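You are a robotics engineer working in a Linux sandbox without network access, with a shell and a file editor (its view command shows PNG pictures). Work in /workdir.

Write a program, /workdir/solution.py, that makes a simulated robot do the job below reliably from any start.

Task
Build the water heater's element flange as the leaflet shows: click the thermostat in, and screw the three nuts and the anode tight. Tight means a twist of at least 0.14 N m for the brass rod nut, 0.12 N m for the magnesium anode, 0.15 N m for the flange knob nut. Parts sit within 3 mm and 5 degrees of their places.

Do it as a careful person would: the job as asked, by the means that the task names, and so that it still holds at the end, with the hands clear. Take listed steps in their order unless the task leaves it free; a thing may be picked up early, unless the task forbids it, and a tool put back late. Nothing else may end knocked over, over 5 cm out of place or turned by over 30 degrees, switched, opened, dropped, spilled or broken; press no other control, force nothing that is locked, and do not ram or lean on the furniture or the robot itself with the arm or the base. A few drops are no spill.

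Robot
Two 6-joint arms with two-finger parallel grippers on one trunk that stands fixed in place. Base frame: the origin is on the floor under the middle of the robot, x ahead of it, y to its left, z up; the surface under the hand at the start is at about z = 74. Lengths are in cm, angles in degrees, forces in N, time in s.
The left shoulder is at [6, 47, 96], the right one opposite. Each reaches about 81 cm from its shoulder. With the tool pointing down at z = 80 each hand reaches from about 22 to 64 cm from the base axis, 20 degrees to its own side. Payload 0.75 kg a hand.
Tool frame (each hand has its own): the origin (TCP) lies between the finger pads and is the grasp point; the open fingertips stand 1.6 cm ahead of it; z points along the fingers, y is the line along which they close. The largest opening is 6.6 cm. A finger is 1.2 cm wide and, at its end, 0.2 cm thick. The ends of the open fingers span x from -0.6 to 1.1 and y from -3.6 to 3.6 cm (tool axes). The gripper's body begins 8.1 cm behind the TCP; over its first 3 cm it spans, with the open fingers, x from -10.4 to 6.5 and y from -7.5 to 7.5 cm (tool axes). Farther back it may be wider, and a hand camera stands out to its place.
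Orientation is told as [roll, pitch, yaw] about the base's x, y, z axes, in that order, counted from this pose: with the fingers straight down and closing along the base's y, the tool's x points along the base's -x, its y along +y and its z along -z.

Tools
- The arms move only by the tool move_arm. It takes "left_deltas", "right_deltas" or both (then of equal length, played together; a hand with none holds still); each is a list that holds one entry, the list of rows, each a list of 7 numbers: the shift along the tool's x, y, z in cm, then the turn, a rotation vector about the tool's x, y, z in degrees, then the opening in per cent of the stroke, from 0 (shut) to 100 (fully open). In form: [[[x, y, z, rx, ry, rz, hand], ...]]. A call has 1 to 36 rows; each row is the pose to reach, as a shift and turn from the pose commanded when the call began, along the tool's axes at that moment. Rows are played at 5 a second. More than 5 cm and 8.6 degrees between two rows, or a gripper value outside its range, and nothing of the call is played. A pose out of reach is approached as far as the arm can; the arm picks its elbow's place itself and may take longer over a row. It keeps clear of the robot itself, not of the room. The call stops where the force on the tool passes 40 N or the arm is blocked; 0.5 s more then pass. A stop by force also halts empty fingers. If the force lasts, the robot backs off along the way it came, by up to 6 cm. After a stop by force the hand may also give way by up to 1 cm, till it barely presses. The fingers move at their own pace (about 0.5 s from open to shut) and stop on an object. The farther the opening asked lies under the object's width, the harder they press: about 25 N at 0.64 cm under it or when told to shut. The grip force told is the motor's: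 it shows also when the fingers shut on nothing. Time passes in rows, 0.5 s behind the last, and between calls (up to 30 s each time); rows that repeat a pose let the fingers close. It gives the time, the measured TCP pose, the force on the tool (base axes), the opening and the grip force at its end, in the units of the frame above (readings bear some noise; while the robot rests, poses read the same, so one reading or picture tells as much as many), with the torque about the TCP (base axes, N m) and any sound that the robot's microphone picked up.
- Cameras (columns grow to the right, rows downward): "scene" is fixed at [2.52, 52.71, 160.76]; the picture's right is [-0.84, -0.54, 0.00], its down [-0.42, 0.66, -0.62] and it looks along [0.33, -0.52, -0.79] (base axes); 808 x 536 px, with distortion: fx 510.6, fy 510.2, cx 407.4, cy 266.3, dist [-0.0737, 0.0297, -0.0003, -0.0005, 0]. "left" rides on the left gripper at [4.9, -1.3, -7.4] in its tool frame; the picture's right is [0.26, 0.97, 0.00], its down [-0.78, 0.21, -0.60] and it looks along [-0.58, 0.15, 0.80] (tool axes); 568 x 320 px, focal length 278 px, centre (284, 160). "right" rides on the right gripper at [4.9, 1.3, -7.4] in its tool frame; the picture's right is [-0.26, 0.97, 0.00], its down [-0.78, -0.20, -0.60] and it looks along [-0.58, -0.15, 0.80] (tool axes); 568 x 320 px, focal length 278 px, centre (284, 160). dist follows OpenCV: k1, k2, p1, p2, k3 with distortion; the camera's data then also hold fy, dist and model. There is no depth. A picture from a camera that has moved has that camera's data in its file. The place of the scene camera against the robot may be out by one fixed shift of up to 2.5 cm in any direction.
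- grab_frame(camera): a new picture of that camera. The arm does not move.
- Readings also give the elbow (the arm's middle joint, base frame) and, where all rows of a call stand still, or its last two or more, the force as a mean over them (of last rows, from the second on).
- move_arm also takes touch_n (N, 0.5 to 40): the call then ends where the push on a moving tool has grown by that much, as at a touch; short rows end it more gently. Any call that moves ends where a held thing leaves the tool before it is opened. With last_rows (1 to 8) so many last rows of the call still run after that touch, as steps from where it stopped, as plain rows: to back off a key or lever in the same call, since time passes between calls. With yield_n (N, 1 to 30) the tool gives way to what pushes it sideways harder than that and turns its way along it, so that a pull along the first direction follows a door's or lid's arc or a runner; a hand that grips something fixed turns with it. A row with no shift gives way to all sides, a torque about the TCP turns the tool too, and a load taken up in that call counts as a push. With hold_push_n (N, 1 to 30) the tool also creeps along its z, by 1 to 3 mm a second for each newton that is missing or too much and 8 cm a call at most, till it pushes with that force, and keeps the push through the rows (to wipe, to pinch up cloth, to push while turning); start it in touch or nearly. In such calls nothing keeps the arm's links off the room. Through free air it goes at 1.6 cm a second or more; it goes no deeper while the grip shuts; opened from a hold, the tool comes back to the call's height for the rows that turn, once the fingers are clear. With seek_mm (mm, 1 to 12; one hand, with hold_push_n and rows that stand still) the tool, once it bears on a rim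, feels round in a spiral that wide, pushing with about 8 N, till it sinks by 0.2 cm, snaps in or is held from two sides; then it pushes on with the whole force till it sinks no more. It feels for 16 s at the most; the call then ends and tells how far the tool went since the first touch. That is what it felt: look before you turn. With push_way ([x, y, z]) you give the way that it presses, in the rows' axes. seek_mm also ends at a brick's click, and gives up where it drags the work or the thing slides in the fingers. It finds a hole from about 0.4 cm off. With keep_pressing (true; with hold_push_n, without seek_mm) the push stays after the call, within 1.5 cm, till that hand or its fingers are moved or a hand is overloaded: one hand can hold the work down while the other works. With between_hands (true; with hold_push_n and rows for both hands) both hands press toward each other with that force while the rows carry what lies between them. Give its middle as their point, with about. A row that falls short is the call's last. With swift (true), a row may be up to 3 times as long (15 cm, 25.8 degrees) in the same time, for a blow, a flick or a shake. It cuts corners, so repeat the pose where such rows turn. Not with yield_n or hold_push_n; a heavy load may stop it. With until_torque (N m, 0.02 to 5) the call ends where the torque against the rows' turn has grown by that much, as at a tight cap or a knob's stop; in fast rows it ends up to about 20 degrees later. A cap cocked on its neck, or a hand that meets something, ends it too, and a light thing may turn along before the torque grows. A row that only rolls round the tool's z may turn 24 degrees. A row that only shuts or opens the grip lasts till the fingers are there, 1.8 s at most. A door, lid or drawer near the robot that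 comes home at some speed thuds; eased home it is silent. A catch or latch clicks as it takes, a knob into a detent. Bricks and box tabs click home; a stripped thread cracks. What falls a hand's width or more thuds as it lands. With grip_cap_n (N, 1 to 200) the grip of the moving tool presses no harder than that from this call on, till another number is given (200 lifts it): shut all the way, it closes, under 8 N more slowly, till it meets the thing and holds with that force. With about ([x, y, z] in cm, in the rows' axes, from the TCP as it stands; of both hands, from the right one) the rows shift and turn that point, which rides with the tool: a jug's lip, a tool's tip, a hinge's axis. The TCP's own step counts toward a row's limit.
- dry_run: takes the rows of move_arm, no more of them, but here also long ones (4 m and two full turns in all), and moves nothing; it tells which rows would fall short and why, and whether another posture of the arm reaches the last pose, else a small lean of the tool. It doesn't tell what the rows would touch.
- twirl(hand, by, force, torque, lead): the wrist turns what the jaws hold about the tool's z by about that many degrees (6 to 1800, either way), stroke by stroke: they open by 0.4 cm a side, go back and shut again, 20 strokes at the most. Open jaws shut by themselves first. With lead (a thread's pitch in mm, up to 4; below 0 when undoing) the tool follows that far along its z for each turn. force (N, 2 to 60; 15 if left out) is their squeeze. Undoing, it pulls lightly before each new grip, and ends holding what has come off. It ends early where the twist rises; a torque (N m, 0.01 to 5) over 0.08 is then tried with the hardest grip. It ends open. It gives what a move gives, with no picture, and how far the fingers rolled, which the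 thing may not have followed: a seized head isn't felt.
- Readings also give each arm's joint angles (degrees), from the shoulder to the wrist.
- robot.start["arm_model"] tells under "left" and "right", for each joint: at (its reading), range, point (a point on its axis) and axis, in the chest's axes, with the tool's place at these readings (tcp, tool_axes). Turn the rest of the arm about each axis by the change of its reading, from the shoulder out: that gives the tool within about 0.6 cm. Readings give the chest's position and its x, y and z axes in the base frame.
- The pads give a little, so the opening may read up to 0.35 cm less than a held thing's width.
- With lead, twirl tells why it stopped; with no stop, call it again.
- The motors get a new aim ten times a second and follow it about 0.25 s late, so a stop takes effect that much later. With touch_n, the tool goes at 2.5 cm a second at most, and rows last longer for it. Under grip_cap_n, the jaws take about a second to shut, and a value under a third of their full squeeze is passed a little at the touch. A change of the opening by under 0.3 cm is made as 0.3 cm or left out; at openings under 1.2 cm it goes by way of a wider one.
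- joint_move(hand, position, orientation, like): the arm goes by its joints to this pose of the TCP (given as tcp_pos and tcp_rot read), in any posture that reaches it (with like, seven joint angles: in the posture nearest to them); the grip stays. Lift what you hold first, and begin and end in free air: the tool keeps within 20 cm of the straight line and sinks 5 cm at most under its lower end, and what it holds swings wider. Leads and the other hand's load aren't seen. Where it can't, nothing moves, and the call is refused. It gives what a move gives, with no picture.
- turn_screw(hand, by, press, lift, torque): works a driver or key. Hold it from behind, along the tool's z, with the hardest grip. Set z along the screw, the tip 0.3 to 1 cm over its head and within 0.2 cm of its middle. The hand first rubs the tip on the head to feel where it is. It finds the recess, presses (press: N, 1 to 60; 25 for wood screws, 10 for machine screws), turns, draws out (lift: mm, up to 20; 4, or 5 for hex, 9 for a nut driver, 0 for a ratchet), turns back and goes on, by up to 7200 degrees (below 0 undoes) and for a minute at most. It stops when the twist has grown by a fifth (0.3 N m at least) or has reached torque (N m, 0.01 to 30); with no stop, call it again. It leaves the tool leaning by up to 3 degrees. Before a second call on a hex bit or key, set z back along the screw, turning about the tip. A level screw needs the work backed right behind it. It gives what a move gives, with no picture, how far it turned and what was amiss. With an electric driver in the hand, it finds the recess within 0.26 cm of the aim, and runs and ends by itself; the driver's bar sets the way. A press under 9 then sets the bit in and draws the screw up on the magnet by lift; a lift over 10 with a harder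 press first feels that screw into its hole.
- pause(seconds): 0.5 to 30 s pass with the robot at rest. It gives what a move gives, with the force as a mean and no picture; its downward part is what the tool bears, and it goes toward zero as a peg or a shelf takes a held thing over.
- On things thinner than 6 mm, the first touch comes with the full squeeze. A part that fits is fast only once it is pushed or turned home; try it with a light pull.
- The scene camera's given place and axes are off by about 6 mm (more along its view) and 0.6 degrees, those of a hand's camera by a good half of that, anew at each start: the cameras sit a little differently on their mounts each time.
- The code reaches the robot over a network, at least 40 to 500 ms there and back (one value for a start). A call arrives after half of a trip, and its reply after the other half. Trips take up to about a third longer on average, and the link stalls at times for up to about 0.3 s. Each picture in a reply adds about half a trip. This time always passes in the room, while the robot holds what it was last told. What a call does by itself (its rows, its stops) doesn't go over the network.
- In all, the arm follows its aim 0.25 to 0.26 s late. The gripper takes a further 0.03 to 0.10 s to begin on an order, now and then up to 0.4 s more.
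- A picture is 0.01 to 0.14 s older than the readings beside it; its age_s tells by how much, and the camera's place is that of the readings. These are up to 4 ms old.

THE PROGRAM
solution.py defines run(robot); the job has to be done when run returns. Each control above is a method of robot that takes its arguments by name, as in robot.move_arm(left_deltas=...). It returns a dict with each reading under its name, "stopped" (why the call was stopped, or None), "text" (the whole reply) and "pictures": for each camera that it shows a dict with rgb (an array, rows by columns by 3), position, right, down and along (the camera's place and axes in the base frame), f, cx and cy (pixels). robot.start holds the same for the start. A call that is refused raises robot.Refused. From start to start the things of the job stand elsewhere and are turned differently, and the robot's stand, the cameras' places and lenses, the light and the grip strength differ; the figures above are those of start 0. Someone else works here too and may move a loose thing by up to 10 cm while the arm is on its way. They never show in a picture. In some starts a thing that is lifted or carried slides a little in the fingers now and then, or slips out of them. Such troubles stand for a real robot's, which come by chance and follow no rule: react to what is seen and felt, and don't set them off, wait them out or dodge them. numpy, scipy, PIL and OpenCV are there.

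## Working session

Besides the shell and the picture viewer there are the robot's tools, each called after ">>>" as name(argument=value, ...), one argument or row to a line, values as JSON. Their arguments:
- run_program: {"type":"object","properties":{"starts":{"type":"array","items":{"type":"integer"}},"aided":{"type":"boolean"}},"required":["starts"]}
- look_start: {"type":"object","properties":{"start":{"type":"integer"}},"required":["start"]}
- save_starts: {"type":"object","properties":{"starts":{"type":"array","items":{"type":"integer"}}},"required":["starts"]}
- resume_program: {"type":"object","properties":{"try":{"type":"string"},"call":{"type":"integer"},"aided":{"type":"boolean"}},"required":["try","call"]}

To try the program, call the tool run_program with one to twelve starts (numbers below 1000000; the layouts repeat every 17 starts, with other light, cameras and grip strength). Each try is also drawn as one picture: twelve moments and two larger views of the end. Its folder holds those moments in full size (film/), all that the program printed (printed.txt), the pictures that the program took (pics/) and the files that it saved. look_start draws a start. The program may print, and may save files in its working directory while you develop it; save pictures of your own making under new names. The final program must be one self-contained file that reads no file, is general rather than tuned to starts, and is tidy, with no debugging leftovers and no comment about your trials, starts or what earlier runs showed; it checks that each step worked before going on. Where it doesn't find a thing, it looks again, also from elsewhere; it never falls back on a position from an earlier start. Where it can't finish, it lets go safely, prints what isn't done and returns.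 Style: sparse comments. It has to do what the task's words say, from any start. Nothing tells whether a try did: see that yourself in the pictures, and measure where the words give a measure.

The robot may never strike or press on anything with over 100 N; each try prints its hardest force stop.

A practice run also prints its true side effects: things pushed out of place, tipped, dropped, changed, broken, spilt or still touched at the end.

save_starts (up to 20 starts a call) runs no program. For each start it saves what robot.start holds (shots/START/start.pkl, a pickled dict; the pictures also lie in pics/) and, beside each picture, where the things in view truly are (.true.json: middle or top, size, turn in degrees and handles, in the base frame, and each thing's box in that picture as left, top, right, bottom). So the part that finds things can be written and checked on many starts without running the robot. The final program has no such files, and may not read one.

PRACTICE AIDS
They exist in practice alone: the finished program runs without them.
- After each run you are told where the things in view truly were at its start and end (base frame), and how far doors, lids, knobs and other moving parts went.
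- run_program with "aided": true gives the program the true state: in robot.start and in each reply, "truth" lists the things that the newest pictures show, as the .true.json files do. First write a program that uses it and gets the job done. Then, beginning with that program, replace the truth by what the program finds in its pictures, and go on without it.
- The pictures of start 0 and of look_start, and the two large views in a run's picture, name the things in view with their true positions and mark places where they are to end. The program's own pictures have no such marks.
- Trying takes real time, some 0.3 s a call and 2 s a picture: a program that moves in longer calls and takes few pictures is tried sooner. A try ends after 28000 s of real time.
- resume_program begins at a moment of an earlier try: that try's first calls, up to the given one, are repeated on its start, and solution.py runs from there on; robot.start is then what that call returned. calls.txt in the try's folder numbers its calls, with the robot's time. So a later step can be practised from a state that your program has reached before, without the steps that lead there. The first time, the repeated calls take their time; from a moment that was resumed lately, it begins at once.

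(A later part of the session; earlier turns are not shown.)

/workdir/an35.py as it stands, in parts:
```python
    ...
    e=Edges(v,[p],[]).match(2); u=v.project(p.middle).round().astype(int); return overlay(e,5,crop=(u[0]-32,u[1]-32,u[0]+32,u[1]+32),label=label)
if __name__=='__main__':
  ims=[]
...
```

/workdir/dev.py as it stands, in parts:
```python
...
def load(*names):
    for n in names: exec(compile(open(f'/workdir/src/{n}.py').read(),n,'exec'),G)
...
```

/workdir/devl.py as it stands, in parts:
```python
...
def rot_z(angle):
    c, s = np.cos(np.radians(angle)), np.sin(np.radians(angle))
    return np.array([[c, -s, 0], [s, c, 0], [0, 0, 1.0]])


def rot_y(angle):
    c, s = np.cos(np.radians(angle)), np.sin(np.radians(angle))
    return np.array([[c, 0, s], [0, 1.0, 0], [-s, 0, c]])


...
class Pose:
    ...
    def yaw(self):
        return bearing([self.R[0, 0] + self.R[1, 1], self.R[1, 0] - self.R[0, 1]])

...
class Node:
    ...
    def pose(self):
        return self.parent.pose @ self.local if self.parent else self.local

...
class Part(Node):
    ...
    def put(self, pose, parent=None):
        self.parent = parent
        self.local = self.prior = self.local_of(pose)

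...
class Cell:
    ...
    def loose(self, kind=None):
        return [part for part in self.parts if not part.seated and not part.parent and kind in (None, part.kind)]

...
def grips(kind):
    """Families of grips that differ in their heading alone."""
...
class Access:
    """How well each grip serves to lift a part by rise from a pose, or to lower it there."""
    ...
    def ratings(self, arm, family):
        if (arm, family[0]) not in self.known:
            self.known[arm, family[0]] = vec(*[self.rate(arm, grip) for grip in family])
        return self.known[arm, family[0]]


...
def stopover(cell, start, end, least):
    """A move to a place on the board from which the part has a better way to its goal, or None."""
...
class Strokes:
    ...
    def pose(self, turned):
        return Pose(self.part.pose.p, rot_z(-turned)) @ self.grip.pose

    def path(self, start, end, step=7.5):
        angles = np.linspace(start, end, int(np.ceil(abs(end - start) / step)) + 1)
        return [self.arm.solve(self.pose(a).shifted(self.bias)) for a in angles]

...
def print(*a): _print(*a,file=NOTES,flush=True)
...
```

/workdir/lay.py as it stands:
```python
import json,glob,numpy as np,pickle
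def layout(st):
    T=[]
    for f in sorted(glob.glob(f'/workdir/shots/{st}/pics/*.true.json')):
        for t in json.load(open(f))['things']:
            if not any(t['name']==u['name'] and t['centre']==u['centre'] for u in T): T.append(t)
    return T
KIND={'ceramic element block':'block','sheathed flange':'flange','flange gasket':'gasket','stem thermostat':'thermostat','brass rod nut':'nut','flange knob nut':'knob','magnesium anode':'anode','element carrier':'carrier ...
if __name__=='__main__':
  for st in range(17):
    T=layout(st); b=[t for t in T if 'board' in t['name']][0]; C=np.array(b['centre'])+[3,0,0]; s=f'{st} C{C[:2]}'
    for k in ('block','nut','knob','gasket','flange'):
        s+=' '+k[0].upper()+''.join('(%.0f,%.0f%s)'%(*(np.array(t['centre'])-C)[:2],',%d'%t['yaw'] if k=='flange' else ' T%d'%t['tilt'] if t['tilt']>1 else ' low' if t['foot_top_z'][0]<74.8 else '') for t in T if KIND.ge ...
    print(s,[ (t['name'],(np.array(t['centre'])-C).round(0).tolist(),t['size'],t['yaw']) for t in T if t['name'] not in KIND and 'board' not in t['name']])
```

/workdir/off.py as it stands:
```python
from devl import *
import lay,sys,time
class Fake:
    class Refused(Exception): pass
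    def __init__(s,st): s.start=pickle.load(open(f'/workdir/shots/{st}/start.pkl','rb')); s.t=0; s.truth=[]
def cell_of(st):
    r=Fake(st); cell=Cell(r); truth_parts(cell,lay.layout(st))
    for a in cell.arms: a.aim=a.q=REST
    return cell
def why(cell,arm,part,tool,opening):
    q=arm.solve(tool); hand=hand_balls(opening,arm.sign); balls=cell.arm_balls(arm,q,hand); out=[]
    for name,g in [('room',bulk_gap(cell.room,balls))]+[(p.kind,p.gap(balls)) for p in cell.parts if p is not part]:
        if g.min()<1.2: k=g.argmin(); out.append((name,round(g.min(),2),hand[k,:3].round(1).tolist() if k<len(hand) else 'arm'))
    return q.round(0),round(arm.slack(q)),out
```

>>> run_program(
  starts=[105,108,110,112,113,116,102,103,107,109,114,118],
  aided=true,
)

```text
start 105: the program ran to its end; ended at 1786 s after 872 calls; force stops 0; side effects: none; picture: runs/034_start105/film.png
truly, at the start (base frame, cm): ceramic element block middle [36.2, 16.1, 76.2], turned 178.0 degrees; ceramic element block middle [42.2, 27.4, 76.2], turned 12.0 degrees; ceramic element block middle [63.7, 30.9, 76.2], turned -74.0 degrees; ceramic element block middle [37.0, 36.4, 76.2], turned -39.0 degrees; ceramic element block middle [31.1, 23.9, 75.8], turned -9.0 degrees; sheathed flange middle [55.5, -19.0, 82.7], turned -90.0 degrees; flange gasket middle [54.8, -43.7, 75.3], turned 134.0 degrees; stem thermostat middle [44.5, 36.5, 81.1], turned -90.0 degrees; brass rod nut middle [40.2, 6.9, 75.6], turned -176.0 degrees; flange knob nut middle [65.2, -32.4, 76.1], turned -68.0 degrees; flange knob nut middle [44.4, 0.4, 76.1], turned -177.0 degrees; magnesium anode middle [60.5, -33.5, 84.2], turned -90.0 degrees; heater flange work board middle [50.5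, 2.5, 76.7], turned -90.0 degrees; element carrier middle [53.5, 2.5, 83.8], turned -90.0 degrees
truly, at the end (base frame, cm): sheathed flange middle [53.2, 2.2, 86.3], turned -92.0 degrees; flange gasket middle [53.2, 2.3, 79.4], turned -70.0 degrees; flange knob nut middle [53.0, -4.7, 80.0], turned 157.0 degrees; flange knob nut middle [53.5, 9.3, 80.0], turned -25.0 degrees; magnesium anode middle [54.2, -0.9, 89.2], turned 7.0 degrees
sim 1786.2 calls 872

start 108: the program ran to its end; ended at 1078 s after 556 calls; force stops 0; side effects: none; picture: runs/034_start108/film.png
truly, at the start (base frame, cm): ceramic element block middle [24.4, 22.1, 76.2], turned 90.0 degrees; ceramic element block middle [25.9, 40.1, 76.2], turned 65.0 degrees; ceramic element block middle [32.6, 7.9, 76.2], turned -170.0 degrees; ceramic element block middle [48.8, 34.4, 76.2], turned 88.0 degrees; ceramic element block middle [39.9, 37.9, 76.2], turned 73.0 degrees; sheathed flange middle [45.5, -19.0, 82.7], turned -90.0 degrees; flange gasket middle [39.6, -37.0, 75.5], turned 143.0 degrees; stem thermostat middle [34.5, 36.5, 81.1], turned -90.0 degrees; brass rod nut middle [39.1, 31.6, 75.6], turned 173.0 degrees; flange knob nut middle [19.3, -2.8, 75.2], turned -92.0 degrees; flange knob nut middle [29.4, -4.7, 76.1], turned 131.0 degrees; magnesium anode middle [50.5, -33.5, 84.2], turned -90.0 degrees; element carrier middle [43.5, 2.5, 83.8], turned -90.0 degrees; heater flange work board middle [40.5, 2.5, 76.7], turned -90.0 degrees; element flange leaflet middle [70.9, -2.0, 87.3], turned -92.0 degrees
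truly, at the end (base frame, cm): sheathed flange middle [43.4, 2.4, 86.3], turned -90.0 degrees; flange gasket middle [43.4, 2.4, 79.4], turned 115.0 degrees; flange knob nut middle [19.3, -2.8, 75.2], turned -92.0 degrees; flange knob nut middle [43.4, 9.5, 80.0], turned 24.0 degrees; magnesium anode middle [50.5, -33.5, 84.2], turned -90.0 degrees; element carrier middle [43.4, 2.5, 83.8], turned -90.0 degrees; heater flange work board middle [40.5, 2.5, 76.7], turned -90.0 degrees; element flange leaflet middle [70.9, -2.0, 87.3], turned -92.0 degrees
CRASH
sim 1077.7 calls 556

start 110: the program ran to its end; ended at 1676 s after 802 calls; force stops 0; side effects: none; picture: runs/034_start110/film.png
truly, at the start (base frame, cm): ceramic element block middle [43.8, 37.4, 76.2], turned 131.0 degrees; ceramic element block middle [32.3, -9.9, 76.2], turned 155.0 degrees; ceramic element block middle [29.3, 33.6, 76.2], turned 128.0 degrees; ceramic element block middle [38.2, 11.0, 76.2], turned -81.0 degrees; ceramic element block middle [51.2, 31.6, 76.2], turned 21.0 degrees; sheathed flange middle [50.5, -24.0, 82.7], turned -90.0 degrees; flange gasket middle [33.0, -37.8, 75.5], turned 43.0 degrees; stem thermostat middle [39.5, 31.5, 81.1], turned -90.0 degrees; brass rod nut middle [36.6, 4.3, 75.6], turned -93.0 degrees; flange knob nut middle [46.9, 14.4, 76.1], turned -114.0 degrees; flange knob nut middle [67.0, -27.0, 75.2], turned -97.0 degrees; magnesium anode middle [55.5, -38.5, 84.2], turned -90.0 degrees; heater flange work board middle [45.5, -2.5, 76.7], turned -90.0 degrees; element carrier middle [48.5, -2.5, 83.8], turned -90.0 degrees
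truly, at the end (base frame, cm): sheathed flange middle [48.3, -2.3, 86.3], turned -92.0 degrees; flange gasket middle [48.4, -2.4, 79.4], turned 3.0 degrees; stem thermostat middle [44.8, -4.1, 82.2], turned -91.0 degrees; flange knob nut middle [48.4, 4.8, 80.0], turned -55.0 degrees; flange knob nut middle [48.1, -9.2, 80.0], turned -90.0 degrees; magnesium anode middle [49.5, -5.5, 89.2], turned -15.0 degrees
sim 1676.3 calls 802

start 112: the program ran to its end; ended at 1575 s after 793 calls; force stops 0; side effects: none; picture: runs/034_start112/film.png
truly, at the start (base frame, cm): ceramic element block middle [49.6, 38.4, 76.2], turned 35.0 degrees; ceramic element block middle [38.8, 0.3, 76.2], turned 92.0 degrees; ceramic element block middle [62.1, -1.3, 76.2], turned 84.0 degrees; ceramic element block middle [27.7, 34.1, 76.2], turned -31.0 degrees; ceramic element block middle [33.1, 41.9, 76.2], turned -108.0 degrees; sheathed flange middle [52.5, -17.9, 82.7], turned 164.0 degrees; flange gasket middle [30.8, -22.0, 75.5], turned -68.0 degrees; stem thermostat middle [39.5, 36.5, 81.1], turned -90.0 degrees; brass rod nut middle [49.8, 22.2, 75.6], turned -169.0 degrees; flange knob nut middle [32.4, -32.0, 76.1], turned 78.0 degrees; flange knob nut middle [31.8, 0.8, 76.1], turned -99.0 degrees; magnesium anode middle [55.5, -33.5, 84.2], turned -90.0 degrees; heater flange work board middle [45.5, 2.5, 76.7], turned -90.0 degrees; element carrier middle [48.5, 2.5, 83.8], turned -90.0 degrees
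truly, at the end (base frame, cm): sheathed flange middle [48.0, 2.2, 86.3], turned -93.0 degrees; flange gasket middle [48.1, 2.2, 79.4], turned -168.0 degrees; stem thermostat middle [44.6, 0.4, 82.2], turned -93.0 degrees; flange knob nut middle [48.4, 9.2, 80.0], turned 109.0 degrees; flange knob nut middle [47.7, -4.8, 80.0], turned 155.0 degrees; magnesium anode middle [49.1, -1.0, 89.2], turned 4.0 degrees
sim 1575.1 calls 793

start 113: the program ran to its end; ended at 1710 s after 844 calls; force stops 0; side effects: none; picture: runs/034_start113/film.png
truly, at the start (base frame, cm): ceramic element block middle [55.8, 19.8, 76.2], turned 42.0 degrees; ceramic element block middle [65.8, 11.7, 76.2], turned 10.0 degrees; ceramic element block middle [37.2, 38.7, 76.2], turned -18.0 degrees; ceramic element block middle [56.7, 39.1, 76.2], turned -47.0 degrees; ceramic element block middle [37.5, 8.8, 76.2], turned 25.0 degrees; sheathed flange middle [58.4, -19.5, 82.7], turned -78.0 degrees; flange gasket middle [37.8, -27.8, 75.5], turned 79.0 degrees; stem thermostat middle [44.5, 36.5, 81.1], turned -90.0 degrees; brass rod nut middle [31.0, 24.5, 75.2], turned 97.0 degrees; flange knob nut middle [33.8, -7.9, 76.1], turned -167.0 degrees; flange knob nut middle [55.8, -42.2, 76.1], turned -123.0 degrees; magnesium anode middle [60.5, -33.5, 84.2], turned -90.0 degrees; heater flange work board middle [50.5, 2.5, 76.7], turned -90.0 degrees; element carrier middle [53.5, 2.5, 83.8], turned -90.0 degrees
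truly, at the end (base frame, cm): sheathed flange middle [53.1, 1.9, 86.3], turned -93.0 degrees; flange gasket middle [53.1, 1.9, 79.4], turned 9.0 degrees; flange knob nut middle [53.4, 9.0, 80.0], turned 93.0 degrees; flange knob nut middle [52.8, -5.0, 80.0], turned 107.0 degrees; magnesium anode middle [54.2, -1.2, 89.2], turned 0.0 degrees
sim 1710.3 calls 844

start 116: the program ran to its end; ended at 1802 s after 863 calls; force stops 0; side effects: none; picture: runs/034_start116/film.png
truly, at the start (base frame, cm): ceramic element block middle [38.5, 27.8, 76.2], turned -87.0 degrees; ceramic element block middle [45.9, 25.4, 76.2], turned 58.0 degrees; ceramic element block middle [26.4, 26.3, 75.9], turned 132.0 degrees; ceramic element block middle [36.8, 6.0, 76.2], turned 78.0 degrees; ceramic element block middle [48.5, 36.5, 76.2], turned 22.0 degrees; sheathed flange middle [42.5, -18.9, 82.7], turned -3.0 degrees; flange gasket middle [37.5, -38.4, 75.5], turned 6.0 degrees; stem thermostat middle [39.5, 36.5, 81.1], turned -90.0 degrees; brass rod nut middle [29.8, 5.2, 75.6], turned 157.0 degrees; flange knob nut middle [36.9, -0.8, 76.1], turned -96.0 degrees; flange knob nut middle [24.9, -26.0, 75.2], turned 104.0 degrees; magnesium anode middle [55.5, -33.5, 84.2], turned -90.0 degrees; element carrier middle [48.5, 2.5, 83.8], turned -90.0 degrees; heater flange work board middle [45.5, 2.5, 76.7], turned -90.0 degrees; element flange leaflet middle [79.5, 7.4, 87.3], turned -94.0 degrees
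truly, at the end (base frame, cm): sheathed flange middle [49.1, 2.9, 86.3], turned -87.0 degrees; flange gasket middle [49.1, 2.9, 79.4], turned -62.0 degrees; flange knob nut middle [48.8, 9.9, 80.0], turned 26.0 degrees; flange knob nut middle [49.6, -4.1, 80.0], turned -97.0 degrees; magnesium anode middle [50.5, -0.1, 89.2], turned -10.0 degrees
sim 1801.7 calls 863

start 102: the program ran to its end; ended at 1599 s after 871 calls; force stops 0; side effects: none; picture: runs/034_start102/film.png
truly, at the start (base frame, cm): ceramic element block middle [56.4, 29.4, 76.2], turned 129.0 degrees; ceramic element block middle [23.7, 3.9, 76.2], turned -37.0 degrees; ceramic element block middle [28.7, 36.1, 76.2], turned -136.0 degrees; ceramic element block middle [53.0, 20.3, 76.2], turned 147.0 degrees; ceramic element block middle [46.0, 40.2, 76.2], turned 49.0 degrees; sheathed flange middle [45.5, -19.0, 82.7], turned -90.0 degrees; flange gasket middle [32.8, -39.6, 75.5], turned -108.0 degrees; stem thermostat middle [34.5, 36.5, 81.1], turned -90.0 degrees; brass rod nut middle [45.9, 28.6, 75.6], turned 14.0 degrees; flange knob nut middle [24.8, -14.8, 76.1], turned 125.0 degrees; flange knob nut middle [32.5, -25.7, 76.1], turned -97.0 degrees; magnesium anode middle [50.5, -33.5, 84.2], turned -90.0 degrees; element carrier middle [43.5, 2.5, 83.8], turned -90.0 degrees; heater flange work board middle [40.5, 2.5, 76.7], turned -90.0 degrees
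truly, at the end (base frame, cm): sheathed flange middle [43.2, 2.5, 86.3], turned -90.0 degrees; flange gasket middle [43.2, 2.4, 79.4], turned -168.0 degrees; flange knob nut middle [43.2, 9.6, 80.0], turned -28.0 degrees; flange knob nut middle [43.3, -4.4, 80.0], turned -85.0 degrees; magnesium anode middle [44.4, -0.6, 89.2], turned 0.0 degrees
sim 1599.5 calls 871

start 103: the program ran to its end; ended at 1911 s after 915 calls; force stops 0; side effects: none; picture: runs/034_start103/film.png
truly, at the start (base frame, cm): ceramic element block middle [58.8, 32.4, 76.2], turned 56.0 degrees; ceramic element block middle [26.9, 4.3, 76.0], turned -36.0 degrees; ceramic element block middle [46.4, 40.6, 76.2], turned -153.0 degrees; ceramic element block middle [56.7, 21.3, 76.2], turned 71.0 degrees; ceramic element block middle [47.6, 30.1, 76.2], turned 47.0 degrees; sheathed flange middle [50.5, -19.0, 82.7], turned -90.0 degrees; flange gasket middle [30.6, -22.9, 75.5], turned 142.0 degrees; stem thermostat middle [39.5, 36.5, 81.1], turned -90.0 degrees; brass rod nut middle [61.0, 3.4, 75.6], turned -76.0 degrees; flange knob nut middle [28.5, 16.1, 76.1], turned 110.0 degrees; magnesium anode middle [55.5, -33.5, 84.2], turned -90.0 degrees; heater flange work board middle [45.5, 2.5, 76.7], turned -90.0 degrees; element carrier middle [48.5, 2.5, 83.8], turned -90.0 degrees
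truly, at the end (base frame, cm): sheathed flange middle [48.6, 2.6, 86.3], turned -89.0 degrees; flange gasket middle [48.6, 2.6, 79.4], turned 61.0 degrees; stem thermostat middle [45.2, 0.5, 82.1], turned -90.0 degrees; flange knob nut middle [48.6, 9.5, 80.0], turned 90.0 degrees; flange knob nut middle [48.7, -4.5, 80.0], turned 85.0 degrees; magnesium anode middle [49.8, -0.5, 89.2], turned -1.0 degrees
sim 1910.7 calls 915

start 107: the program ran to its end; ended at 1511 s after 746 calls; force stops 0; side effects: none; picture: runs/034_start107/film.png
truly, at the start (base frame, cm): ceramic element block middle [52.1, 34.6, 76.2], turned 19.0 degrees; ceramic element block middle [45.8, 41.8, 76.2], turned 0.0 degrees; ceramic element block middle [60.9, 4.1, 76.2], turned -123.0 degrees; ceramic element block middle [39.2, 28.5, 76.2], turned -170.0 degrees; ceramic element block middle [29.8, 10.2, 76.2], turned -119.0 degrees; sheathed flange middle [50.5, -19.0, 82.7], turned -90.0 degrees; flange gasket middle [40.5, -38.5, 75.5], turned -105.0 degrees; stem thermostat middle [39.5, 36.5, 81.1], turned -90.0 degrees; brass rod nut middle [35.4, 44.7, 75.6], turned 58.0 degrees; flange knob nut middle [34.9, 3.4, 76.1], turned 153.0 degrees; flange knob nut middle [29.9, -4.7, 76.1], turned -99.0 degrees; magnesium anode middle [55.5, -33.5, 84.2], turned -90.0 degrees; heater flange work board middle [45.5, 2.5, 76.7], turned -90.0 degrees; element carrier middle [48.5, 2.5, 83.8], turned -90.0 degrees
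truly, at the end (base frame, cm): sheathed flange middle [48.4, 2.6, 86.3], turned -90.0 degrees; flange gasket middle [48.4, 2.7, 79.4], turned -152.0 degrees; stem thermostat middle [45.1, 0.6, 82.2], turned -90.0 degrees; flange knob nut middle [48.5, 9.6, 80.0], turned -64.0 degrees; flange knob nut middle [48.5, -4.4, 80.0], turned -111.0 degrees; magnesium anode middle [49.6, -0.5, 89.2], turned -14.0 degrees
sim 1511.1 calls 746

start 109: the program ran to its end; ended at 1417 s after 734 calls; force stops 0; side effects: none; picture: runs/034_start109/film.png
truly, at the start (base frame, cm): ceramic element block middle [29.2, 3.6, 76.2], turned 101.0 degrees; ceramic element block middle [31.5, 27.7, 76.2], turned 137.0 degrees; ceramic element block middle [36.7, 9.6, 76.2], turned 45.0 degrees; ceramic element block middle [47.9, 31.1, 76.2], turned -179.0 degrees; ceramic element block middle [55.6, 31.1, 76.2], turned 75.0 degrees; sheathed flange middle [50.5, -19.0, 82.7], turned -90.0 degrees; flange gasket middle [45.7, -41.7, 75.5], turned 172.0 degrees; stem thermostat middle [39.5, 36.5, 81.1], turned -90.0 degrees; brass rod nut middle [59.5, 24.1, 75.6], turned -16.0 degrees; flange knob nut middle [32.0, -34.1, 76.1], turned -52.0 degrees; flange knob nut middle [59.4, -6.8, 76.1], turned -53.0 degrees; magnesium anode middle [55.5, -33.5, 84.2], turned -90.0 degrees; element carrier middle [48.5, 2.5, 83.8], turned -90.0 degrees; heater flange work board middle [45.5, 2.5, 76.7], turned -90.0 degrees
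truly, at the end (base frame, cm): sheathed flange middle [48.3, 2.5, 86.3], turned -91.0 degrees; flange gasket middle [48.3, 2.4, 79.4], turned -15.0 degrees; stem thermostat middle [44.9, 0.4, 82.2], turned -92.0 degrees; flange knob nut middle [48.2, -4.6, 80.0], turned -108.0 degrees; flange knob nut middle [48.5, 9.4, 80.0], turned 67.0 degrees; magnesium anode middle [49.5, -0.7, 89.2], turned -10.0 degrees
sim 1416.5 calls 734

start 114: the program ran to its end; ended at 1650 s after 781 calls; force stops 0; side effects: none; picture: runs/034_start114/film.png
truly, at the start (base frame, cm): ceramic element block middle [37.9, 25.6, 76.2], turned 10.0 degrees; ceramic element block middle [47.1, 23.4, 76.2], turned -109.0 degrees; ceramic element block middle [43.5, 45.2, 76.2], turned 148.0 degrees; ceramic element block middle [31.4, 0.9, 76.2], turned 89.0 degrees; ceramic element block middle [57.0, 27.5, 76.2], turned 149.0 degrees; sheathed flange middle [50.5, -19.0, 82.7], turned -90.0 degrees; flange gasket middle [31.5, -29.0, 75.5], turned -174.0 degrees; stem thermostat middle [39.5, 36.5, 81.1], turned -90.0 degrees; brass rod nut middle [32.6, 35.5, 75.6], turned 18.0 degrees; flange knob nut middle [36.3, -40.6, 76.1], turned -87.0 degrees; flange knob nut middle [55.1, -41.6, 76.1], turned 125.0 degrees; magnesium anode middle [55.5, -33.5, 84.2], turned -90.0 degrees; heater flange work board middle [45.5, 2.5, 76.7], turned -90.0 degrees; element carrier middle [48.5, 2.5, 83.8], turned -90.0 degrees
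truly, at the end (base frame, cm): sheathed flange middle [48.4, 2.5, 86.3], turned -90.0 degrees; flange gasket middle [48.5, 2.6, 79.4], turned 114.0 degrees; stem thermostat middle [45.1, 0.5, 82.2], turned -92.0 degrees; flange knob nut middle [48.4, -4.5, 80.0], turned 117.0 degrees; flange knob nut middle [48.6, 9.5, 80.0], turned -23.0 degrees; magnesium anode middle [49.6, -0.6, 89.2], turned 0.0 degrees
sim 1649.8 calls 781

start 118: the program ran to its end; ended at 1514 s after 760 calls; force stops 0; side effects: none; picture: runs/034_start118/film.png
truly, at the start (base frame, cm): ceramic element block middle [63.2, 26.8, 76.2], turned 30.0 degrees; ceramic element block middle [29.5, 2.5, 76.2], turned 136.0 degrees; ceramic element block middle [60.7, 5.9, 76.2], turned -98.0 degrees; ceramic element block middle [25.8, 10.0, 75.8], turned -154.0 degrees; ceramic element block middle [55.2, 32.2, 76.2], turned 23.0 degrees; sheathed flange middle [52.9, -26.0, 82.7], turned -13.0 degrees; flange gasket middle [36.7, -47.9, 75.4], turned -14.0 degrees; stem thermostat middle [39.5, 31.5, 81.1], turned -90.0 degrees; brass rod nut middle [40.8, 14.4, 75.6], turned 102.0 degrees; flange knob nut middle [30.6, -33.7, 76.1], turned 34.0 degrees; flange knob nut middle [34.8, -16.7, 76.1], turned -55.0 degrees; magnesium anode middle [55.5, -38.5, 84.2], turned -90.0 degrees; element carrier middle [48.5, -2.5, 83.8], turned -90.0 degrees; heater flange work board middle [45.5, -2.5, 76.7], turned -90.0 degrees
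truly, at the end (base frame, cm): sheathed flange middle [48.0, -3.0, 86.3], turned -93.0 degrees; flange gasket middle [47.9, -2.9, 79.4], turned 167.0 degrees; stem thermostat middle [44.5, -4.8, 82.2], turned -93.0 degrees; flange knob nut middle [47.6, -9.9, 80.0], turned 6.0 degrees; flange knob nut middle [48.4, 4.1, 80.0], turned 170.0 degrees; magnesium anode middle [49.0, -6.1, 89.2], turned 1.0 degrees
sim 1513.9 calls 760
```

```bash
cd /workdir; for d in runs/034_*; do echo "== $d"; grep -E "HEARD|TROUBLE|While|Traceback|Error" $d/notes.txt | cut -c1-170; done
```

```text
== runs/034_start102
 130 #76 HEARD snap
 831 #518/190 TROUBLE the knob is not where it was
== runs/034_start103
 128 #62 HEARD snap
 558 #302/106 TROUBLE the block does not go on
== runs/034_start105
 146 #81 HEARD snap
1099 #554/182 TROUBLE the left arm stopped: out of reach
== runs/034_start107
 118 #65 HEARD snap
 350 #205/69 TROUBLE the block is not where it was
== runs/034_start108
 164 #81 HEARD snap
1022 #527/181 TROUBLE no grip for the knob
1031 #532/185 TROUBLE no grip for the knob
1040 #537/189 TROUBLE no grip for the knob
1050 #542/193 TROUBLE no grip for the knob
1060 #547/197 TROUBLE no grip for the knob
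1070 #552/201 TROUBLE no grip for the knob
Traceback (most recent call last):
== runs/034_start109
 108 #61 HEARD snap
== runs/034_start110
 207 #116 HEARD snap
== runs/034_start112
 121 #68 HEARD snap
 812 #462/160 TROUBLE the knob is not where it was
== runs/034_start113
 114 #61 HEARD snap
 402 #237/84 TROUBLE the left arm stopped: stopped in row 5 (left hand): the held thing left the tool; the commanded pose is now the measured one
1271 #657/225 TROUBLE the grip missed the knob
== runs/034_start114
 119 #62 HEARD snap
== runs/034_start116
 159 #78 HEARD snap
1406 #696/231 TROUBLE the right arm stopped: stopped in row 15 (right hand): the held thing left the tool; the commanded pose is now the measured one
== runs/034_start118
 116 #63 HEARD snap
```

```bash
cd /workdir; grep -n -A60 "===== knob nut 1" runs/034_start108/notes.txt | grep -v -E "twist|turns" | cut -c1-200 | head -30; tail -45 runs/034_start108/notes.txt | cut -c1-200; cat t15.py
```

```text
174:===== knob nut 1 805.4
175- 816 #435/147 inspect knob right 0.72 err [-0.09 -0.06 -0.11] yaw 0.0/221.0 lean 0.1/0 [-14.19  -7.26  -0.11]
176- 816 #435/148 seen 0.72 err [-0.09 -0.06 -0.11] yaw 0.0/221.0 lean 0.1/0 [-14.19  -7.26  -0.11]
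177- 816 #435/148 plan knob 0.89 left -100 34 -80.00 [0.   7.   4.57]
178- 830 #439/149 pre 0.62 err [-0.06  0.04 -0.12] yaw 0.0/221.0 lean 0.1/0
179- 834 #442/149 shut 2.44 [ 0.01 -0.06  0.08  0.04  0.02 -0.02]
180- 836 #444/150 held 0.64 err [-0.06  0.07 -0.08] yaw -0.3/221.0 lean 0.1/0
181- 849 #448/152 over 0.59 err [-0.04  0.1  -0.1 ] yaw 19.9/241.0 lean 0.3/0 [ 0.06 -0.    3.93 -0.22 -0.27 -0.14]
182- 854 #452/154 align 0.59 err [-0.02  0.11 -0.13] yaw 19.9/241.0 lean 0.2/0 [-0.03 -0.08  1.4   0.2   0.13 -0.1 ]
183- 857 #453/154 plain [ 0.13 -0.12  0.58 -0.24 -0.06 -0.04] 2.44 F[-1.9, 3.9, 7.5] M[0.16, 0.18, -0.13]
184- 859 #456/156 check 0.56 err [ 0.02  0.1  -0.11] yaw 19.9/242.0 lean 0.1/2 [ 0.12 -0.1   0.62  0.01 -0.12 -0.06]
185- 862 #459/158 over 0.60 err [-0.02  0.08 -0.11] yaw 19.9/242.0 lean 0.4/2 [ 0.08  0.08  2.52  0.38 -0.13 -0.15]
186- 866 #463/160 align 0.59 err [-0.04  0.13 -0.06] yaw 19.7/242.0 lean 0.3/2 [-0.04  0.03  1.37  0.24  0.18 -0.27]
187- 870 #464/160 plain [ 0.02  0.06  0.12  0.11  0.17 -0.26] 2.44 F[1.3, 0.1, 2.1] M[0.08, 0.08, -0.1]
188- 871 #467/162 check 0.57 err [-0.01  0.08 -0.09] yaw 19.8/243.0 lean 0.4/0 [-0.01  0.08  0.04  0.32  0.19 -0.2 ]
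189- 877 #470/162 strokes left -80 70 42
197- 982 #505/176 idle 0.12 4.03 F[-7.8, 4.1, 1.4] M[-0.08, -0.07, 0.09]
202-CHECKPOINT knob_nut_1 call 523
203-===== knob nut 2 1014.0
204-1018 #525/179 inspect knob right 0.71 err [ 0.06 -0.03  0.09] yaw 177.6/-2.0 lean 90.0/90 [-22.84  -5.38   0.39]
205-1022 #527/180 inspect knob right 0.73 err [ 0.02 -0.    0.06] yaw 177.9/-2.0 lean 90.0/90 [-22.89  -5.35   0.36]
206-1022 #527/181 seen 0.73 err [ 0.02 -0.    0.06] yaw 177.9/-2.0 lean 90.0/90 [-22.89  -5.35   0.36]
207-Attempt 1: no grip for the knob
208-1022 #527/181 TROUBLE no grip for the knob
209-1028 #530/183 inspect knob right 0.74 err [-0.01  0.04  0.05] yaw 176.7/-2.0 lean 90.0/90 [-22.91  -5.33   0.35]
210-1031 #532/184 inspect knob right 0.75 err [0.01 0.03 0.03] yaw 178.2/-2.0 lean 90.0/90 [-22.89  -5.3    0.33]
211-1031 #532/185 seen 0.75 err [0.01 0.03 0.03] yaw 178.2/-2.0 lean 90.0/90 [-22.89  -5.3    0.33]
212-Attempt 2: no grip for the knob
213-1031 #532/185 TROUBLE no grip for the knob
214-1037 #535/187 inspect knob right 0.73 err [0.04 0.05 0.05] yaw 177.1/-2.0 lean 89.9/90 [-22.87  -5.31   0.35]
Attempt 1: no grip for the knob
1022 #527/181 TROUBLE no grip for the knob
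1028 #530/183 inspect knob right 0.74 err [-0.01  0.04  0.05] yaw 176.7/-2.0 lean 90.0/90 [-22.91  -5.33   0.35]
1031 #532/184 inspect knob right 0.75 err [0.01 0.03 0.03] yaw 178.2/-2.0 lean 90.0/90 [-22.89  -5.3    0.33]
1031 #532/185 seen 0.75 err [0.01 0.03 0.03] yaw 178.2/-2.0 lean 90.0/90 [-22.89  -5.3    0.33]
Attempt 2: no grip for the knob
1031 #532/185 TROUBLE no grip for the knob
1037 #535/187 inspect knob right 0.73 err [0.04 0.05 0.05] yaw 177.1/-2.0 lean 89.9/90 [-22.87  -5.31   0.35]
1040 #537/188 inspect knob right 0.72 err [0.03 0.02 0.09] yaw 175.0/-2.0 lean 90.0/90 [-22.87  -5.38   0.39]
1040 #537/189 seen 0.72 err [0.03 0.02 0.09] yaw 175.0/-2.0 lean 90.0/90 [-22.87  -5.38   0.39]
Attempt 3: no grip for the knob
1040 #537/189 TROUBLE no grip for the knob
1047 #540/191 inspect knob right 0.73 err [ 0.03 -0.    0.08] yaw 175.2/-2.0 lean 90.0/90 [-22.87  -5.41   0.38]
1050 #542/192 inspect knob right 0.74 err [ 0.01 -0.04  0.04] yaw 177.9/-2.0 lean 90.0/90 [-22.9   -5.39   0.34]
1050 #542/193 seen 0.74 err [ 0.01 -0.04  0.04] yaw 177.9/-2.0 lean 90.0/90 [-22.9   -5.39   0.34]
Attempt 4: no grip for the knob
1050 #542/193 TROUBLE no grip for the knob
1057 #545/195 inspect knob right 0.74 err [0.04 0.02 0.08] yaw 177.6/-2.0 lean 90.0/90 [-22.86  -5.33   0.38]
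1060 #547/196 inspect knob right 0.72 err [ 0.06 -0.    0.08] yaw 178.8/-2.0 lean 90.0/90 [-22.85  -5.33   0.38]
1060 #547/197 seen 0.72 err [ 0.06 -0.    0.08] yaw 178.8/-2.0 lean 90.0/90 [-22.85  -5.33   0.38]
Attempt 5: no grip for the knob
1060 #547/197 TROUBLE no grip for the knob
1066 #550/199 inspect knob right 0.72 err [ 0.03 -0.01  0.07] yaw 176.5/-2.0 lean 90.0/90 [-22.88  -5.38   0.37]
1070 #552/200 inspect knob right 0.72 err [0.02 0.02 0.05] yaw 177.6/-2.0 lean 90.0/90 [-22.88  -5.33   0.35]
1070 #552/201 seen 0.72 err [0.02 0.02 0.05] yaw 177.6/-2.0 lean 90.0/90 [-22.88  -5.33   0.35]
Attempt 6: no grip for the knob
1070 #552/201 TROUBLE no grip for the knob
Traceback (most recent call last):
  File "solution.py", line 2117, in run
    try: main(robot)
         ~~~~^^^^^^^
  File "solution.py", line 2161, in main
    cell,n=begin(robot); perform(cell,[])
                         ~~~~~~~^^^^^^^^^
  File "solution.py", line 2155, in perform
    print('=====',name,G['robot'].t); steps[name]()
                                      ~~~~~~~~~~~^^
  File "solution.py", line 1982, in screw_on
    part = install(cell, kind, Pose([*axis, caught], rot_z(90)), entry, start_thread)
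  File "solution.py", line 1976, in install
    return persist(cell, attempt)
  File "solution.py", line 1961, in persist
    raise Trouble("too many mishaps")
<run_path>.Trouble: too many mishaps

# dry run of the whole job without vision: python t15.py seed [layouts]
from off import *
import sys,traceback
import devl; g=devl.__dict__; VERB='-v' in sys.argv; args=[a for a in sys.argv[1:] if a!='-v']
OUT=[]; T=[0.0]
def send(s,commands,options):
    s.q=s.aim; s.command=commands[-1]; s.sounds.append('snap'); T[0]+=0.2*len(commands)+0.8
    s.opening=s.grip if s.grip>0 else None
    s.reply={**s.reply,'stopped':None}
    if 'until_torque' in options: s.reply['stopped']='torque grew'; raise Trouble('x')
Arm.send=send; Arm.anchor=lambda s:None; Arm.bear_down=lambda s,f:None; Arm.learn_drag=lambda s,m:None
oldread=Arm.read
Grip.holds=lambda s,a:True
Cell.look=lambda s,a:None
Cell.hand_node=lambda s,a:Node(a.tool,screens=hand_screens(a.opening or 2.5))
g['track']=lambda c,p,v:1.0; g['sight']=lambda c,p,a:None; g['confirm']=lambda c,p,goal:p.part.put(goal); g['survey']=lambda c:None
g['state']=lambda a:''; g['snapshot']=lambda c:None
def note(tag,*a):
    if tag=='plan': OUT.append('%s%s%.2f'%(a[0][0],a[2][0].upper(),a[1]))
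    if tag=='strokes': OUT.append('/%s%d,%d'%(a[0][0],a[1],a[2]))
    if tag=='TROUBLE': OUT.append('!!'+a[0])
import builtins; _print=builtins.print; g['print']=lambda *a:None
def inspect(cell,kind,goal):
    part=min(cell.loose(kind),key=lambda p:np.linalg.norm(p.middle-goal.p)+40*cell.mishaps_near(p))
    arm,place=cell.arms[int(part.middle[1]<0)],part.middle
    cell.travel(arm,cell.find_view(arm,part,part.pose,place,bearing(place-arm.stand.p),-8,16+1.6*max(part.radius,part.height/2)),grip=FULL_OPENING); return part
Strokes.measure=lambda s:s.part.put(at_height(s.part.pose,s.home))
oldwatch=watch
def watch(cell,arm,path,part,pose,below,distance):
    oldwatch(cell,arm,path,part,pose,below,distance); w=cell.other(arm)
    if part.kind=='anode' or VERB:
        eye=(w.tool@w.eye).p; d=pose.p-eye; m=part.balls(pose,1.3)[:,:3]; m=m[m[:,2]<pose.p[2]+10]
        OUT.append('[h%d w%d d%d vis%.2f]'%(bearing(arm.tool.R[:,2]),bearing(d),np.linalg.norm(d),cell.in_sight(w,w.aim,m,[part]+kind(cell,'cup'))))
g.update(note=note,inspect=inspect,watch=watch)
def lying(cell,st):
    for t in lay.layout(st):
        k=KIND.get(t['name'])
        if k and k!='carrier' and t['tilt']>60:
            p=min(cell.loose(k),key=lambda p:np.linalg.norm(p.middle+cell.C-t['centre'])); p.put(resting(p,p.middle,rot_z(t['yaw']+90)@rot_y(90)))
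rng=np.random.default_rng(int(args[0]))
for st in map(int,args[1:]) if args[1:] else range(17):
    cell=cell_of(st); t0=time.time(); OUT.clear(); T[0]=0; lying(cell,st)
    cell.errors[:6]=rng.normal(0,1,6)*cell.arms[0].spread[:6]; cell.errors[18:24]=rng.normal(0,1,6)*cell.arms[0].spread[:6]; cell.calibrate(cell.errors)
    cell.leaflet_span=[-20,20]; cell.furnish()
    for h,k in (('cup','anode'),('tray','thermostat')): c=kind(cell,h)[0]; c.put(c.pose,kind(cell,k)[0])
    try:
        for name,step in leaflet(cell): step()
    except Exception as e: OUT.append('FAIL %s %s'%(name,traceback.format_exc()[-300:] if not isinstance(e,Trouble) else e))
    _print(st,' '.join(OUT),'%.0fs cpu %.0fs'%(T[0],time.time()-t0),flush=True)
```

View /workdir/runs/034_start108/film.png

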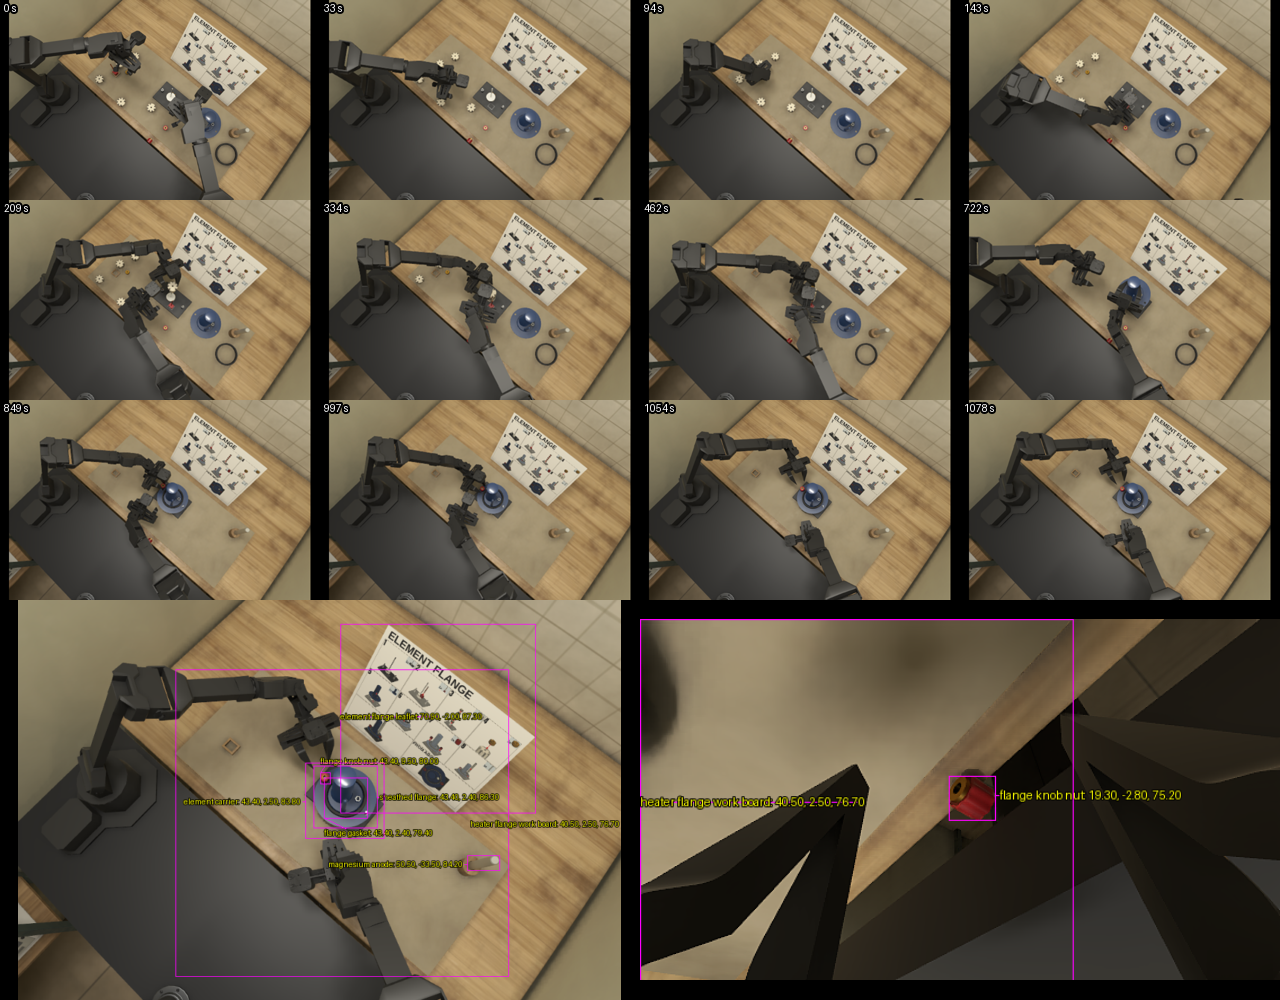

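```bash
cd /workdir; cat off.py; sed -n 1,30p t16.py; ls runs/034_start108 | grep -v "^o[0-9]" | head -30; timeout 500 python t15.py 1 6
```

```text
from devl import *
import lay,sys,time
class Fake:
    class Refused(Exception): pass
    def __init__(s,st): s.start=pickle.load(open(f'/workdir/shots/{st}/start.pkl','rb')); s.t=0; s.truth=[]
def cell_of(st):
    r=Fake(st); cell=Cell(r); truth_parts(cell,lay.layout(st))
    for a in cell.arms: a.aim=a.q=REST
    return cell
def why(cell,arm,part,tool,opening):
    q=arm.solve(tool); hand=hand_balls(opening,arm.sign); balls=cell.arm_balls(arm,q,hand); out=[]
    for name,g in [('room',bulk_gap(cell.room,balls))]+[(p.kind,p.gap(balls)) for p in cell.parts if p is not part]:
        if g.min()<1.2: k=g.argmin(); out.append((name,round(g.min(),2),hand[k,:3].round(1).tolist() if k<len(hand) else 'arm'))
    return q.round(0),round(arm.slack(q)),out
# lying parts: planner over all yaws
from off import *
import sys; from builtins import print
for st in map(int,sys.argv[1:]):
    for t in lay.layout(st):
        k=KIND.get(t['name'])
        if k and k!='carrier' and t['tilt']>60: break
    print(st,k,t['centre'],t['yaw'],t['tilt'])
    for dy in (0,90,180,270):
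        cell=cell_of(st); cell.leaflet_span=[-22,30]; cell.furnish()
        for h,kk in (('cup','anode'),('tray','thermostat')): c=kind(cell,h)[0]; c.put(c.pose,kind(cell,kk)[0])
        gone=['thermostat','block']+(['nut','flange','gasket'] if k=='knob' else [])
        tray=kind(cell,'tray')[0]; tray.put(tray.pose); tray.seated=True
        for n,b in enumerate(kind(cell,'block')): seat(b,Pose([*ROD,3.6+2.6*n]))
        seat(kind(cell,'thermostat')[0],Pose([*SOCKET,1]))
        if k=='knob':
            seat(kind(cell,'nut')[0],Pose([*ROD,16.6])); seat(kind(cell,'flange')[0],Pose([0,0,3.5])); seat(kind(cell,'gasket')[0],Pose([0,0,3.75]))
        p=min(cell.loose(k),key=lambda p:np.linalg.norm(p.middle+cell.C-t['centre'])); p.put(resting(p,p.middle,rot_z(t['yaw']+dy)@rot_y(90)))
        out=[]
        for axis in (STUDS if k=='knob' else [ROD]):
            entry,caught=THREADS[k][:2]; goal=Pose([*axis,caught],rot_z(90)); t0=time.time()
            start,end=Access(cell,p,p.pose),Access(cell,p,goal,entry+3.2-goal.p[2]); plan=Plan(start,end,0.1)
            s='%.2f'%plan.score
            if plan.score<0.4:
                m=stopover(cell,start,end,plan.score+0.15*bool(plan.arm)); s+=' stop %s'%(m and '%.2f %s lean %.0f'%(m.score,m.goal.p,m.goal.lean))
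            out.append(s+' %.0fs'%(time.time()-t0))
        print('  ',dy,p.middle,out,flush=True)
calls.txt
ck_block_1.pkl
ck_block_2.pkl
ck_block_3.pkl
ck_block_4.pkl
ck_block_5.pkl
ck_finding_the_carrier.pkl
ck_flange.pkl
ck_gasket.pkl
ck_knob_nut_1.pkl
ck_rod_nut.pkl
ck_thermostat.pkl
film
film.png
log.pkl
notes.txt
pics
printed.txt
raw.pkl
solution.py
6 tL0.86 tL0.87 bL0.89 bL0.85 bL0.89 bL0.88 bL0.75 nL0.89 /r90,70 fR0.51 gR0.85 kL0.89 /l-70,70 kR0.79 /r130,70 aR0.89 [h89 w7 d23 vis1.00] /l0,100 [h-49 w32 d23 vis0.97] 775s cpu 23s
```

```bash
cd /workdir; cat > t18.py <<'E'
from off import *
import devl,base64,io
from builtins import print
def load_ck(path,st=6):
    r=Fake(st); r.n=0
    class U(pickle.Unpickler):
        def persistent_load(s,k): return r if k=='robot' else r.start if k=='reply' else devl.__dict__[k]
    n,objs=U(open(path,'rb')).load(); return objs[0]
if __name__=='__main__':
    cell=load_ck('runs/034_start108/ck_knob_nut_1.pkl')
    print(cell.origin.p,cell.room[2],cell.errors[36:])
    p=cell.loose('knob')[0]; print(p.pose.p,p.middle,p.pose.lean)
    p.put(Pose([-22.89,-5.35,0.36],rot_z(177.9)@rot_y(90))); print(p.middle)
    goal=Pose([0,-7,4.57],rot_z(90)); start,end=Access(cell,p,p.pose),Access(cell,p,goal,5.3+3.2-4.57)
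    for arm in cell.arms:
        for fam in grips('knob'):
            r=start.ratings(arm,fam); e=end.ratings(arm,fam); i=r.argmax()
            print(arm.side,fam[0].tilt,fam[0].pose.p.round(1),'%.2f h%d end %.2f'%(r.max(),fam[i].heading,e.max()), why(cell,arm,p,p.pose@fam[i].pose,fam[i].opening)[1:] if r.max()>-1 else '')
E
python t18.py | cut -c1-220
```

```text
[41.96  1.96 74.9 ] [-53.11   0.    28.85  70.     0.     0.     2.5    8.5 ] [0.89 0.64 0.59]
[-23.03  -5.02   0.4 ] [-24.23  -5.05   0.4 ] 89.99473152640886
[-24.09  -5.31   0.36]
left 42 [0.4 0.  2.6] -1.00 h-180 end -0.05 
left 34 [0.3 0.  2.7] -1.03 h-180 end -0.04 
left 50 [0.6 0.  2.6] -1.06 h-180 end 0.36 
left 57 [0.7 0.  2.5] -1.09 h-180 end 0.34 
left 24 [0.1 0.  2.7] -1.12 h-180 end -1.12 
left 10 [-0.1 -0.   2.7] -1.15 h-180 end -1.15 
left 42 [0.4 0.  3.1] -1.06 h-180 end -0.11 
left 34 [0.3 0.  3.2] -1.09 h-180 end -0.10 
left 50 [0.6 0.  3.1] -1.12 h-180 end 0.30 
left 57 [0.7 0.  3. ] -1.15 h-180 end 0.30 
left 24 [0.1 0.  3.2] -1.18 h-180 end -1.18 
left 10 [-0.1 -0.   3.2] -1.21 h-180 end -1.21 
left 70 [0.8 0.  1.9] -1.25 h-180 end -0.52 
left 90 [1.  0.  1.6] -1.25 h-180 end -1.25 
left 110 [1.  0.  1.2] -1.25 h-180 end -1.25 
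left 135 [0.9 0.  0.8] -1.25 h-180 end -1.25 
right 42 [0.4 0.  2.6] -1.00 h-180 end 0.90 
right 34 [0.3 0.  2.7] -1.03 h-180 end 0.90 
right 50 [0.6 0.  2.6] -1.06 h-180 end 0.83 
right 57 [0.7 0.  2.5] -1.09 h-180 end 0.79 
right 24 [0.1 0.  2.7] -1.12 h-180 end 0.88 
right 10 [-0.1 -0.   2.7] -1.15 h-180 end 0.48 
right 42 [0.4 0.  3.1] -1.06 h-180 end 0.84 
right 34 [0.3 0.  3.2] -1.09 h-180 end 0.84 
right 50 [0.6 0.  3.1] -1.12 h-180 end 0.77 
right 57 [0.7 0.  3. ] -1.15 h-180 end 0.73 
right 24 [0.1 0.  3.2] -1.18 h-180 end 0.82 
right 10 [-0.1 -0.   3.2] -1.21 h-180 end 0.42 
right 70 [0.8 0.  1.9] -1.25 h-180 end 0.60 
right 90 [1.  0.  1.6] -1.25 h-180 end -1.25 
right 110 [1.  0.  1.2] -1.25 h-180 end -1.25 
right 135 [0.9 0.  0.8] -1.25 h-180 end -1.25 
```

```bash
cd /workdir; cat > t19.py <<'E'
from t18 import *
cell=load_ck('runs/034_start108/ck_knob_nut_1.pkl')
p=cell.loose('knob')[0]; p.put(Pose([-22.89,-5.35,0.36],rot_z(177.9)@rot_y(90)))
goal=Pose([0,-7,4.57],rot_z(90))
for edge in (-26.3,-25.8,-25.4,-25.0,-24.6):
    cell.room[2,0]=edge-cell.room[2,2]
    start,end=Access(cell,p,p.pose),Access(cell,p,goal,5.3+3.2-4.57); out=[]
    for arm in cell.arms:
        for fam in grips('knob'):
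            r=start.ratings(arm,fam); i=r.argmax()
            if r.max()>-0.6: out.append('%s t%d h%d %.2f %s'%(arm.side[0],fam[0].tilt,fam[i].heading,r.max(),why(cell,arm,p,p.pose@fam[i].pose,fam[i].opening)[1:]))
    m=stopover(cell,start,end,0.1)
    print(edge,m and (m.score,m.goal.p),*out,sep='\n   ')
E
python t19.py | cut -c1-220; for d in runs/034_*; do python - $d <<'E'
import sys; sys.path.insert(0,'/workdir')
from t18 import *
c=load_ck(sys.argv[1]+'/ck_gasket.pkl'); c0=load_ck(sys.argv[1]+'/ck_finding_the_carrier.pkl'); print(sys.argv[1][-3:],c.C[:2],c.origin.p[:2]-c.C[:2],c0.arms[0].base.p[:2]-c.C[:2],c.arms[0].base.p[:2]-c.C[:2],c.arms[0].base.yaw.round(1),c.leaflet_span)
E
done
```

```text
-26.3
   (np.float64(0.6552795191125433), array([-17.74,  -5.4 ,   1.3 ]))
   l t110 h0 0.63 (17, [('room', np.float64(0.43), [0.7, 2.2, 1.6])])
   l t135 h0 0.15 (3, [('room', np.float64(0.42), [0.7, 2.2, 1.6])])
   r t110 h0 0.66 (27, [('room', np.float64(0.43), [0.7, -2.2, 1.6])])
   r t135 h0 0.54 (15, [('room', np.float64(0.42), [0.7, 2.2, 1.6])])
-25.8
   (np.float64(0.543747975405478), array([-12.7, -11.2,   1.3]))
   l t110 h0 0.20 (17, [('room', np.float64(0.43), [0.7, 2.2, 1.6])])
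   l t135 h0 0.15 (3, [('room', np.float64(0.42), [0.7, 2.2, 1.6])])
   r t110 h0 0.20 (27, [('room', np.float64(0.43), [0.7, -2.2, 1.6])])
   r t135 h0 0.54 (15, [('room', np.float64(0.42), [0.7, 2.2, 1.6])])
-25.4
   (np.float64(0.543747975405478), array([-12.7, -11.2,   1.3]))
   l t110 h10 -0.35 (22, [('room', np.float64(0.07), [0.7, -2.2, 1.6])])
   l t135 h0 0.15 (3, [('room', np.float64(0.42), [0.7, 2.2, 1.6])])
   r t110 h10 -0.34 (21, [('room', np.float64(0.07), [0.7, -2.2, 1.6])])
   r t135 h0 0.54 (15, [('room', np.float64(0.42), [0.7, 2.2, 1.6])])
-25.0
   None
-24.6
   None
102 [43.5  2.5] [ 1.65 -0.02] [ 0.28 -0.13] [ 0.23 -0.23] 0.3 [-26, 20]
103 [48.5  2.5] [-1.93 -0.64] [ 0.38 -0.76] [ 0.26 -0.83] -0.4 [-17, 31]
105 [53.5  2.5] [-0.36  2.46] [-0.33  0.13] [-0.6   0.03] -0.2 [-21, 29]
107 [48.5  2.5] [2.75 0.21] [-0.01 -0.64] [-0.04 -0.62] -0.9 [-32, 16]
108 [43.5  2.5] [-1.54 -0.54] [-0.44  0.15] [-0.54  0.13] 0.3 [-28, 20]
109 [48.5  2.5] [-0.14 -1.6 ] [ 0.7  -0.41] [ 0.59 -0.53] -0.3 [-29, 19]
110 [48.2 -2.5] [ 0.32 -2.53] [ 0.47 -0.43] [ 0.16 -0.39] -2.4 [-18, 32]
112 [48.5  2.5] [0.17 1.54] [0.14 0.07] [ 0.01 -0.09] -0.4 [-17, 32]
113 [53.4  2.6] [2.35 1.3 ] [ 0.55 -0.42] [ 0.44 -0.31] -0.1 [-14, 17]
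114 [48.5  2.5] [-0.05  0.1 ] [-0.16 -0.28] [-0.13 -0.31] -0.3 [-25, 23]
116 [48.5  2.5] [-2.07  2.07] [-0.18  0.51] [-0.2  0.4] 0.7 [-18, 29]
118 [48.5 -2.5] [0.17 0.01] [-0.46  0.4 ] [-0.42  0.43] 0.3 [-19, 28]
```

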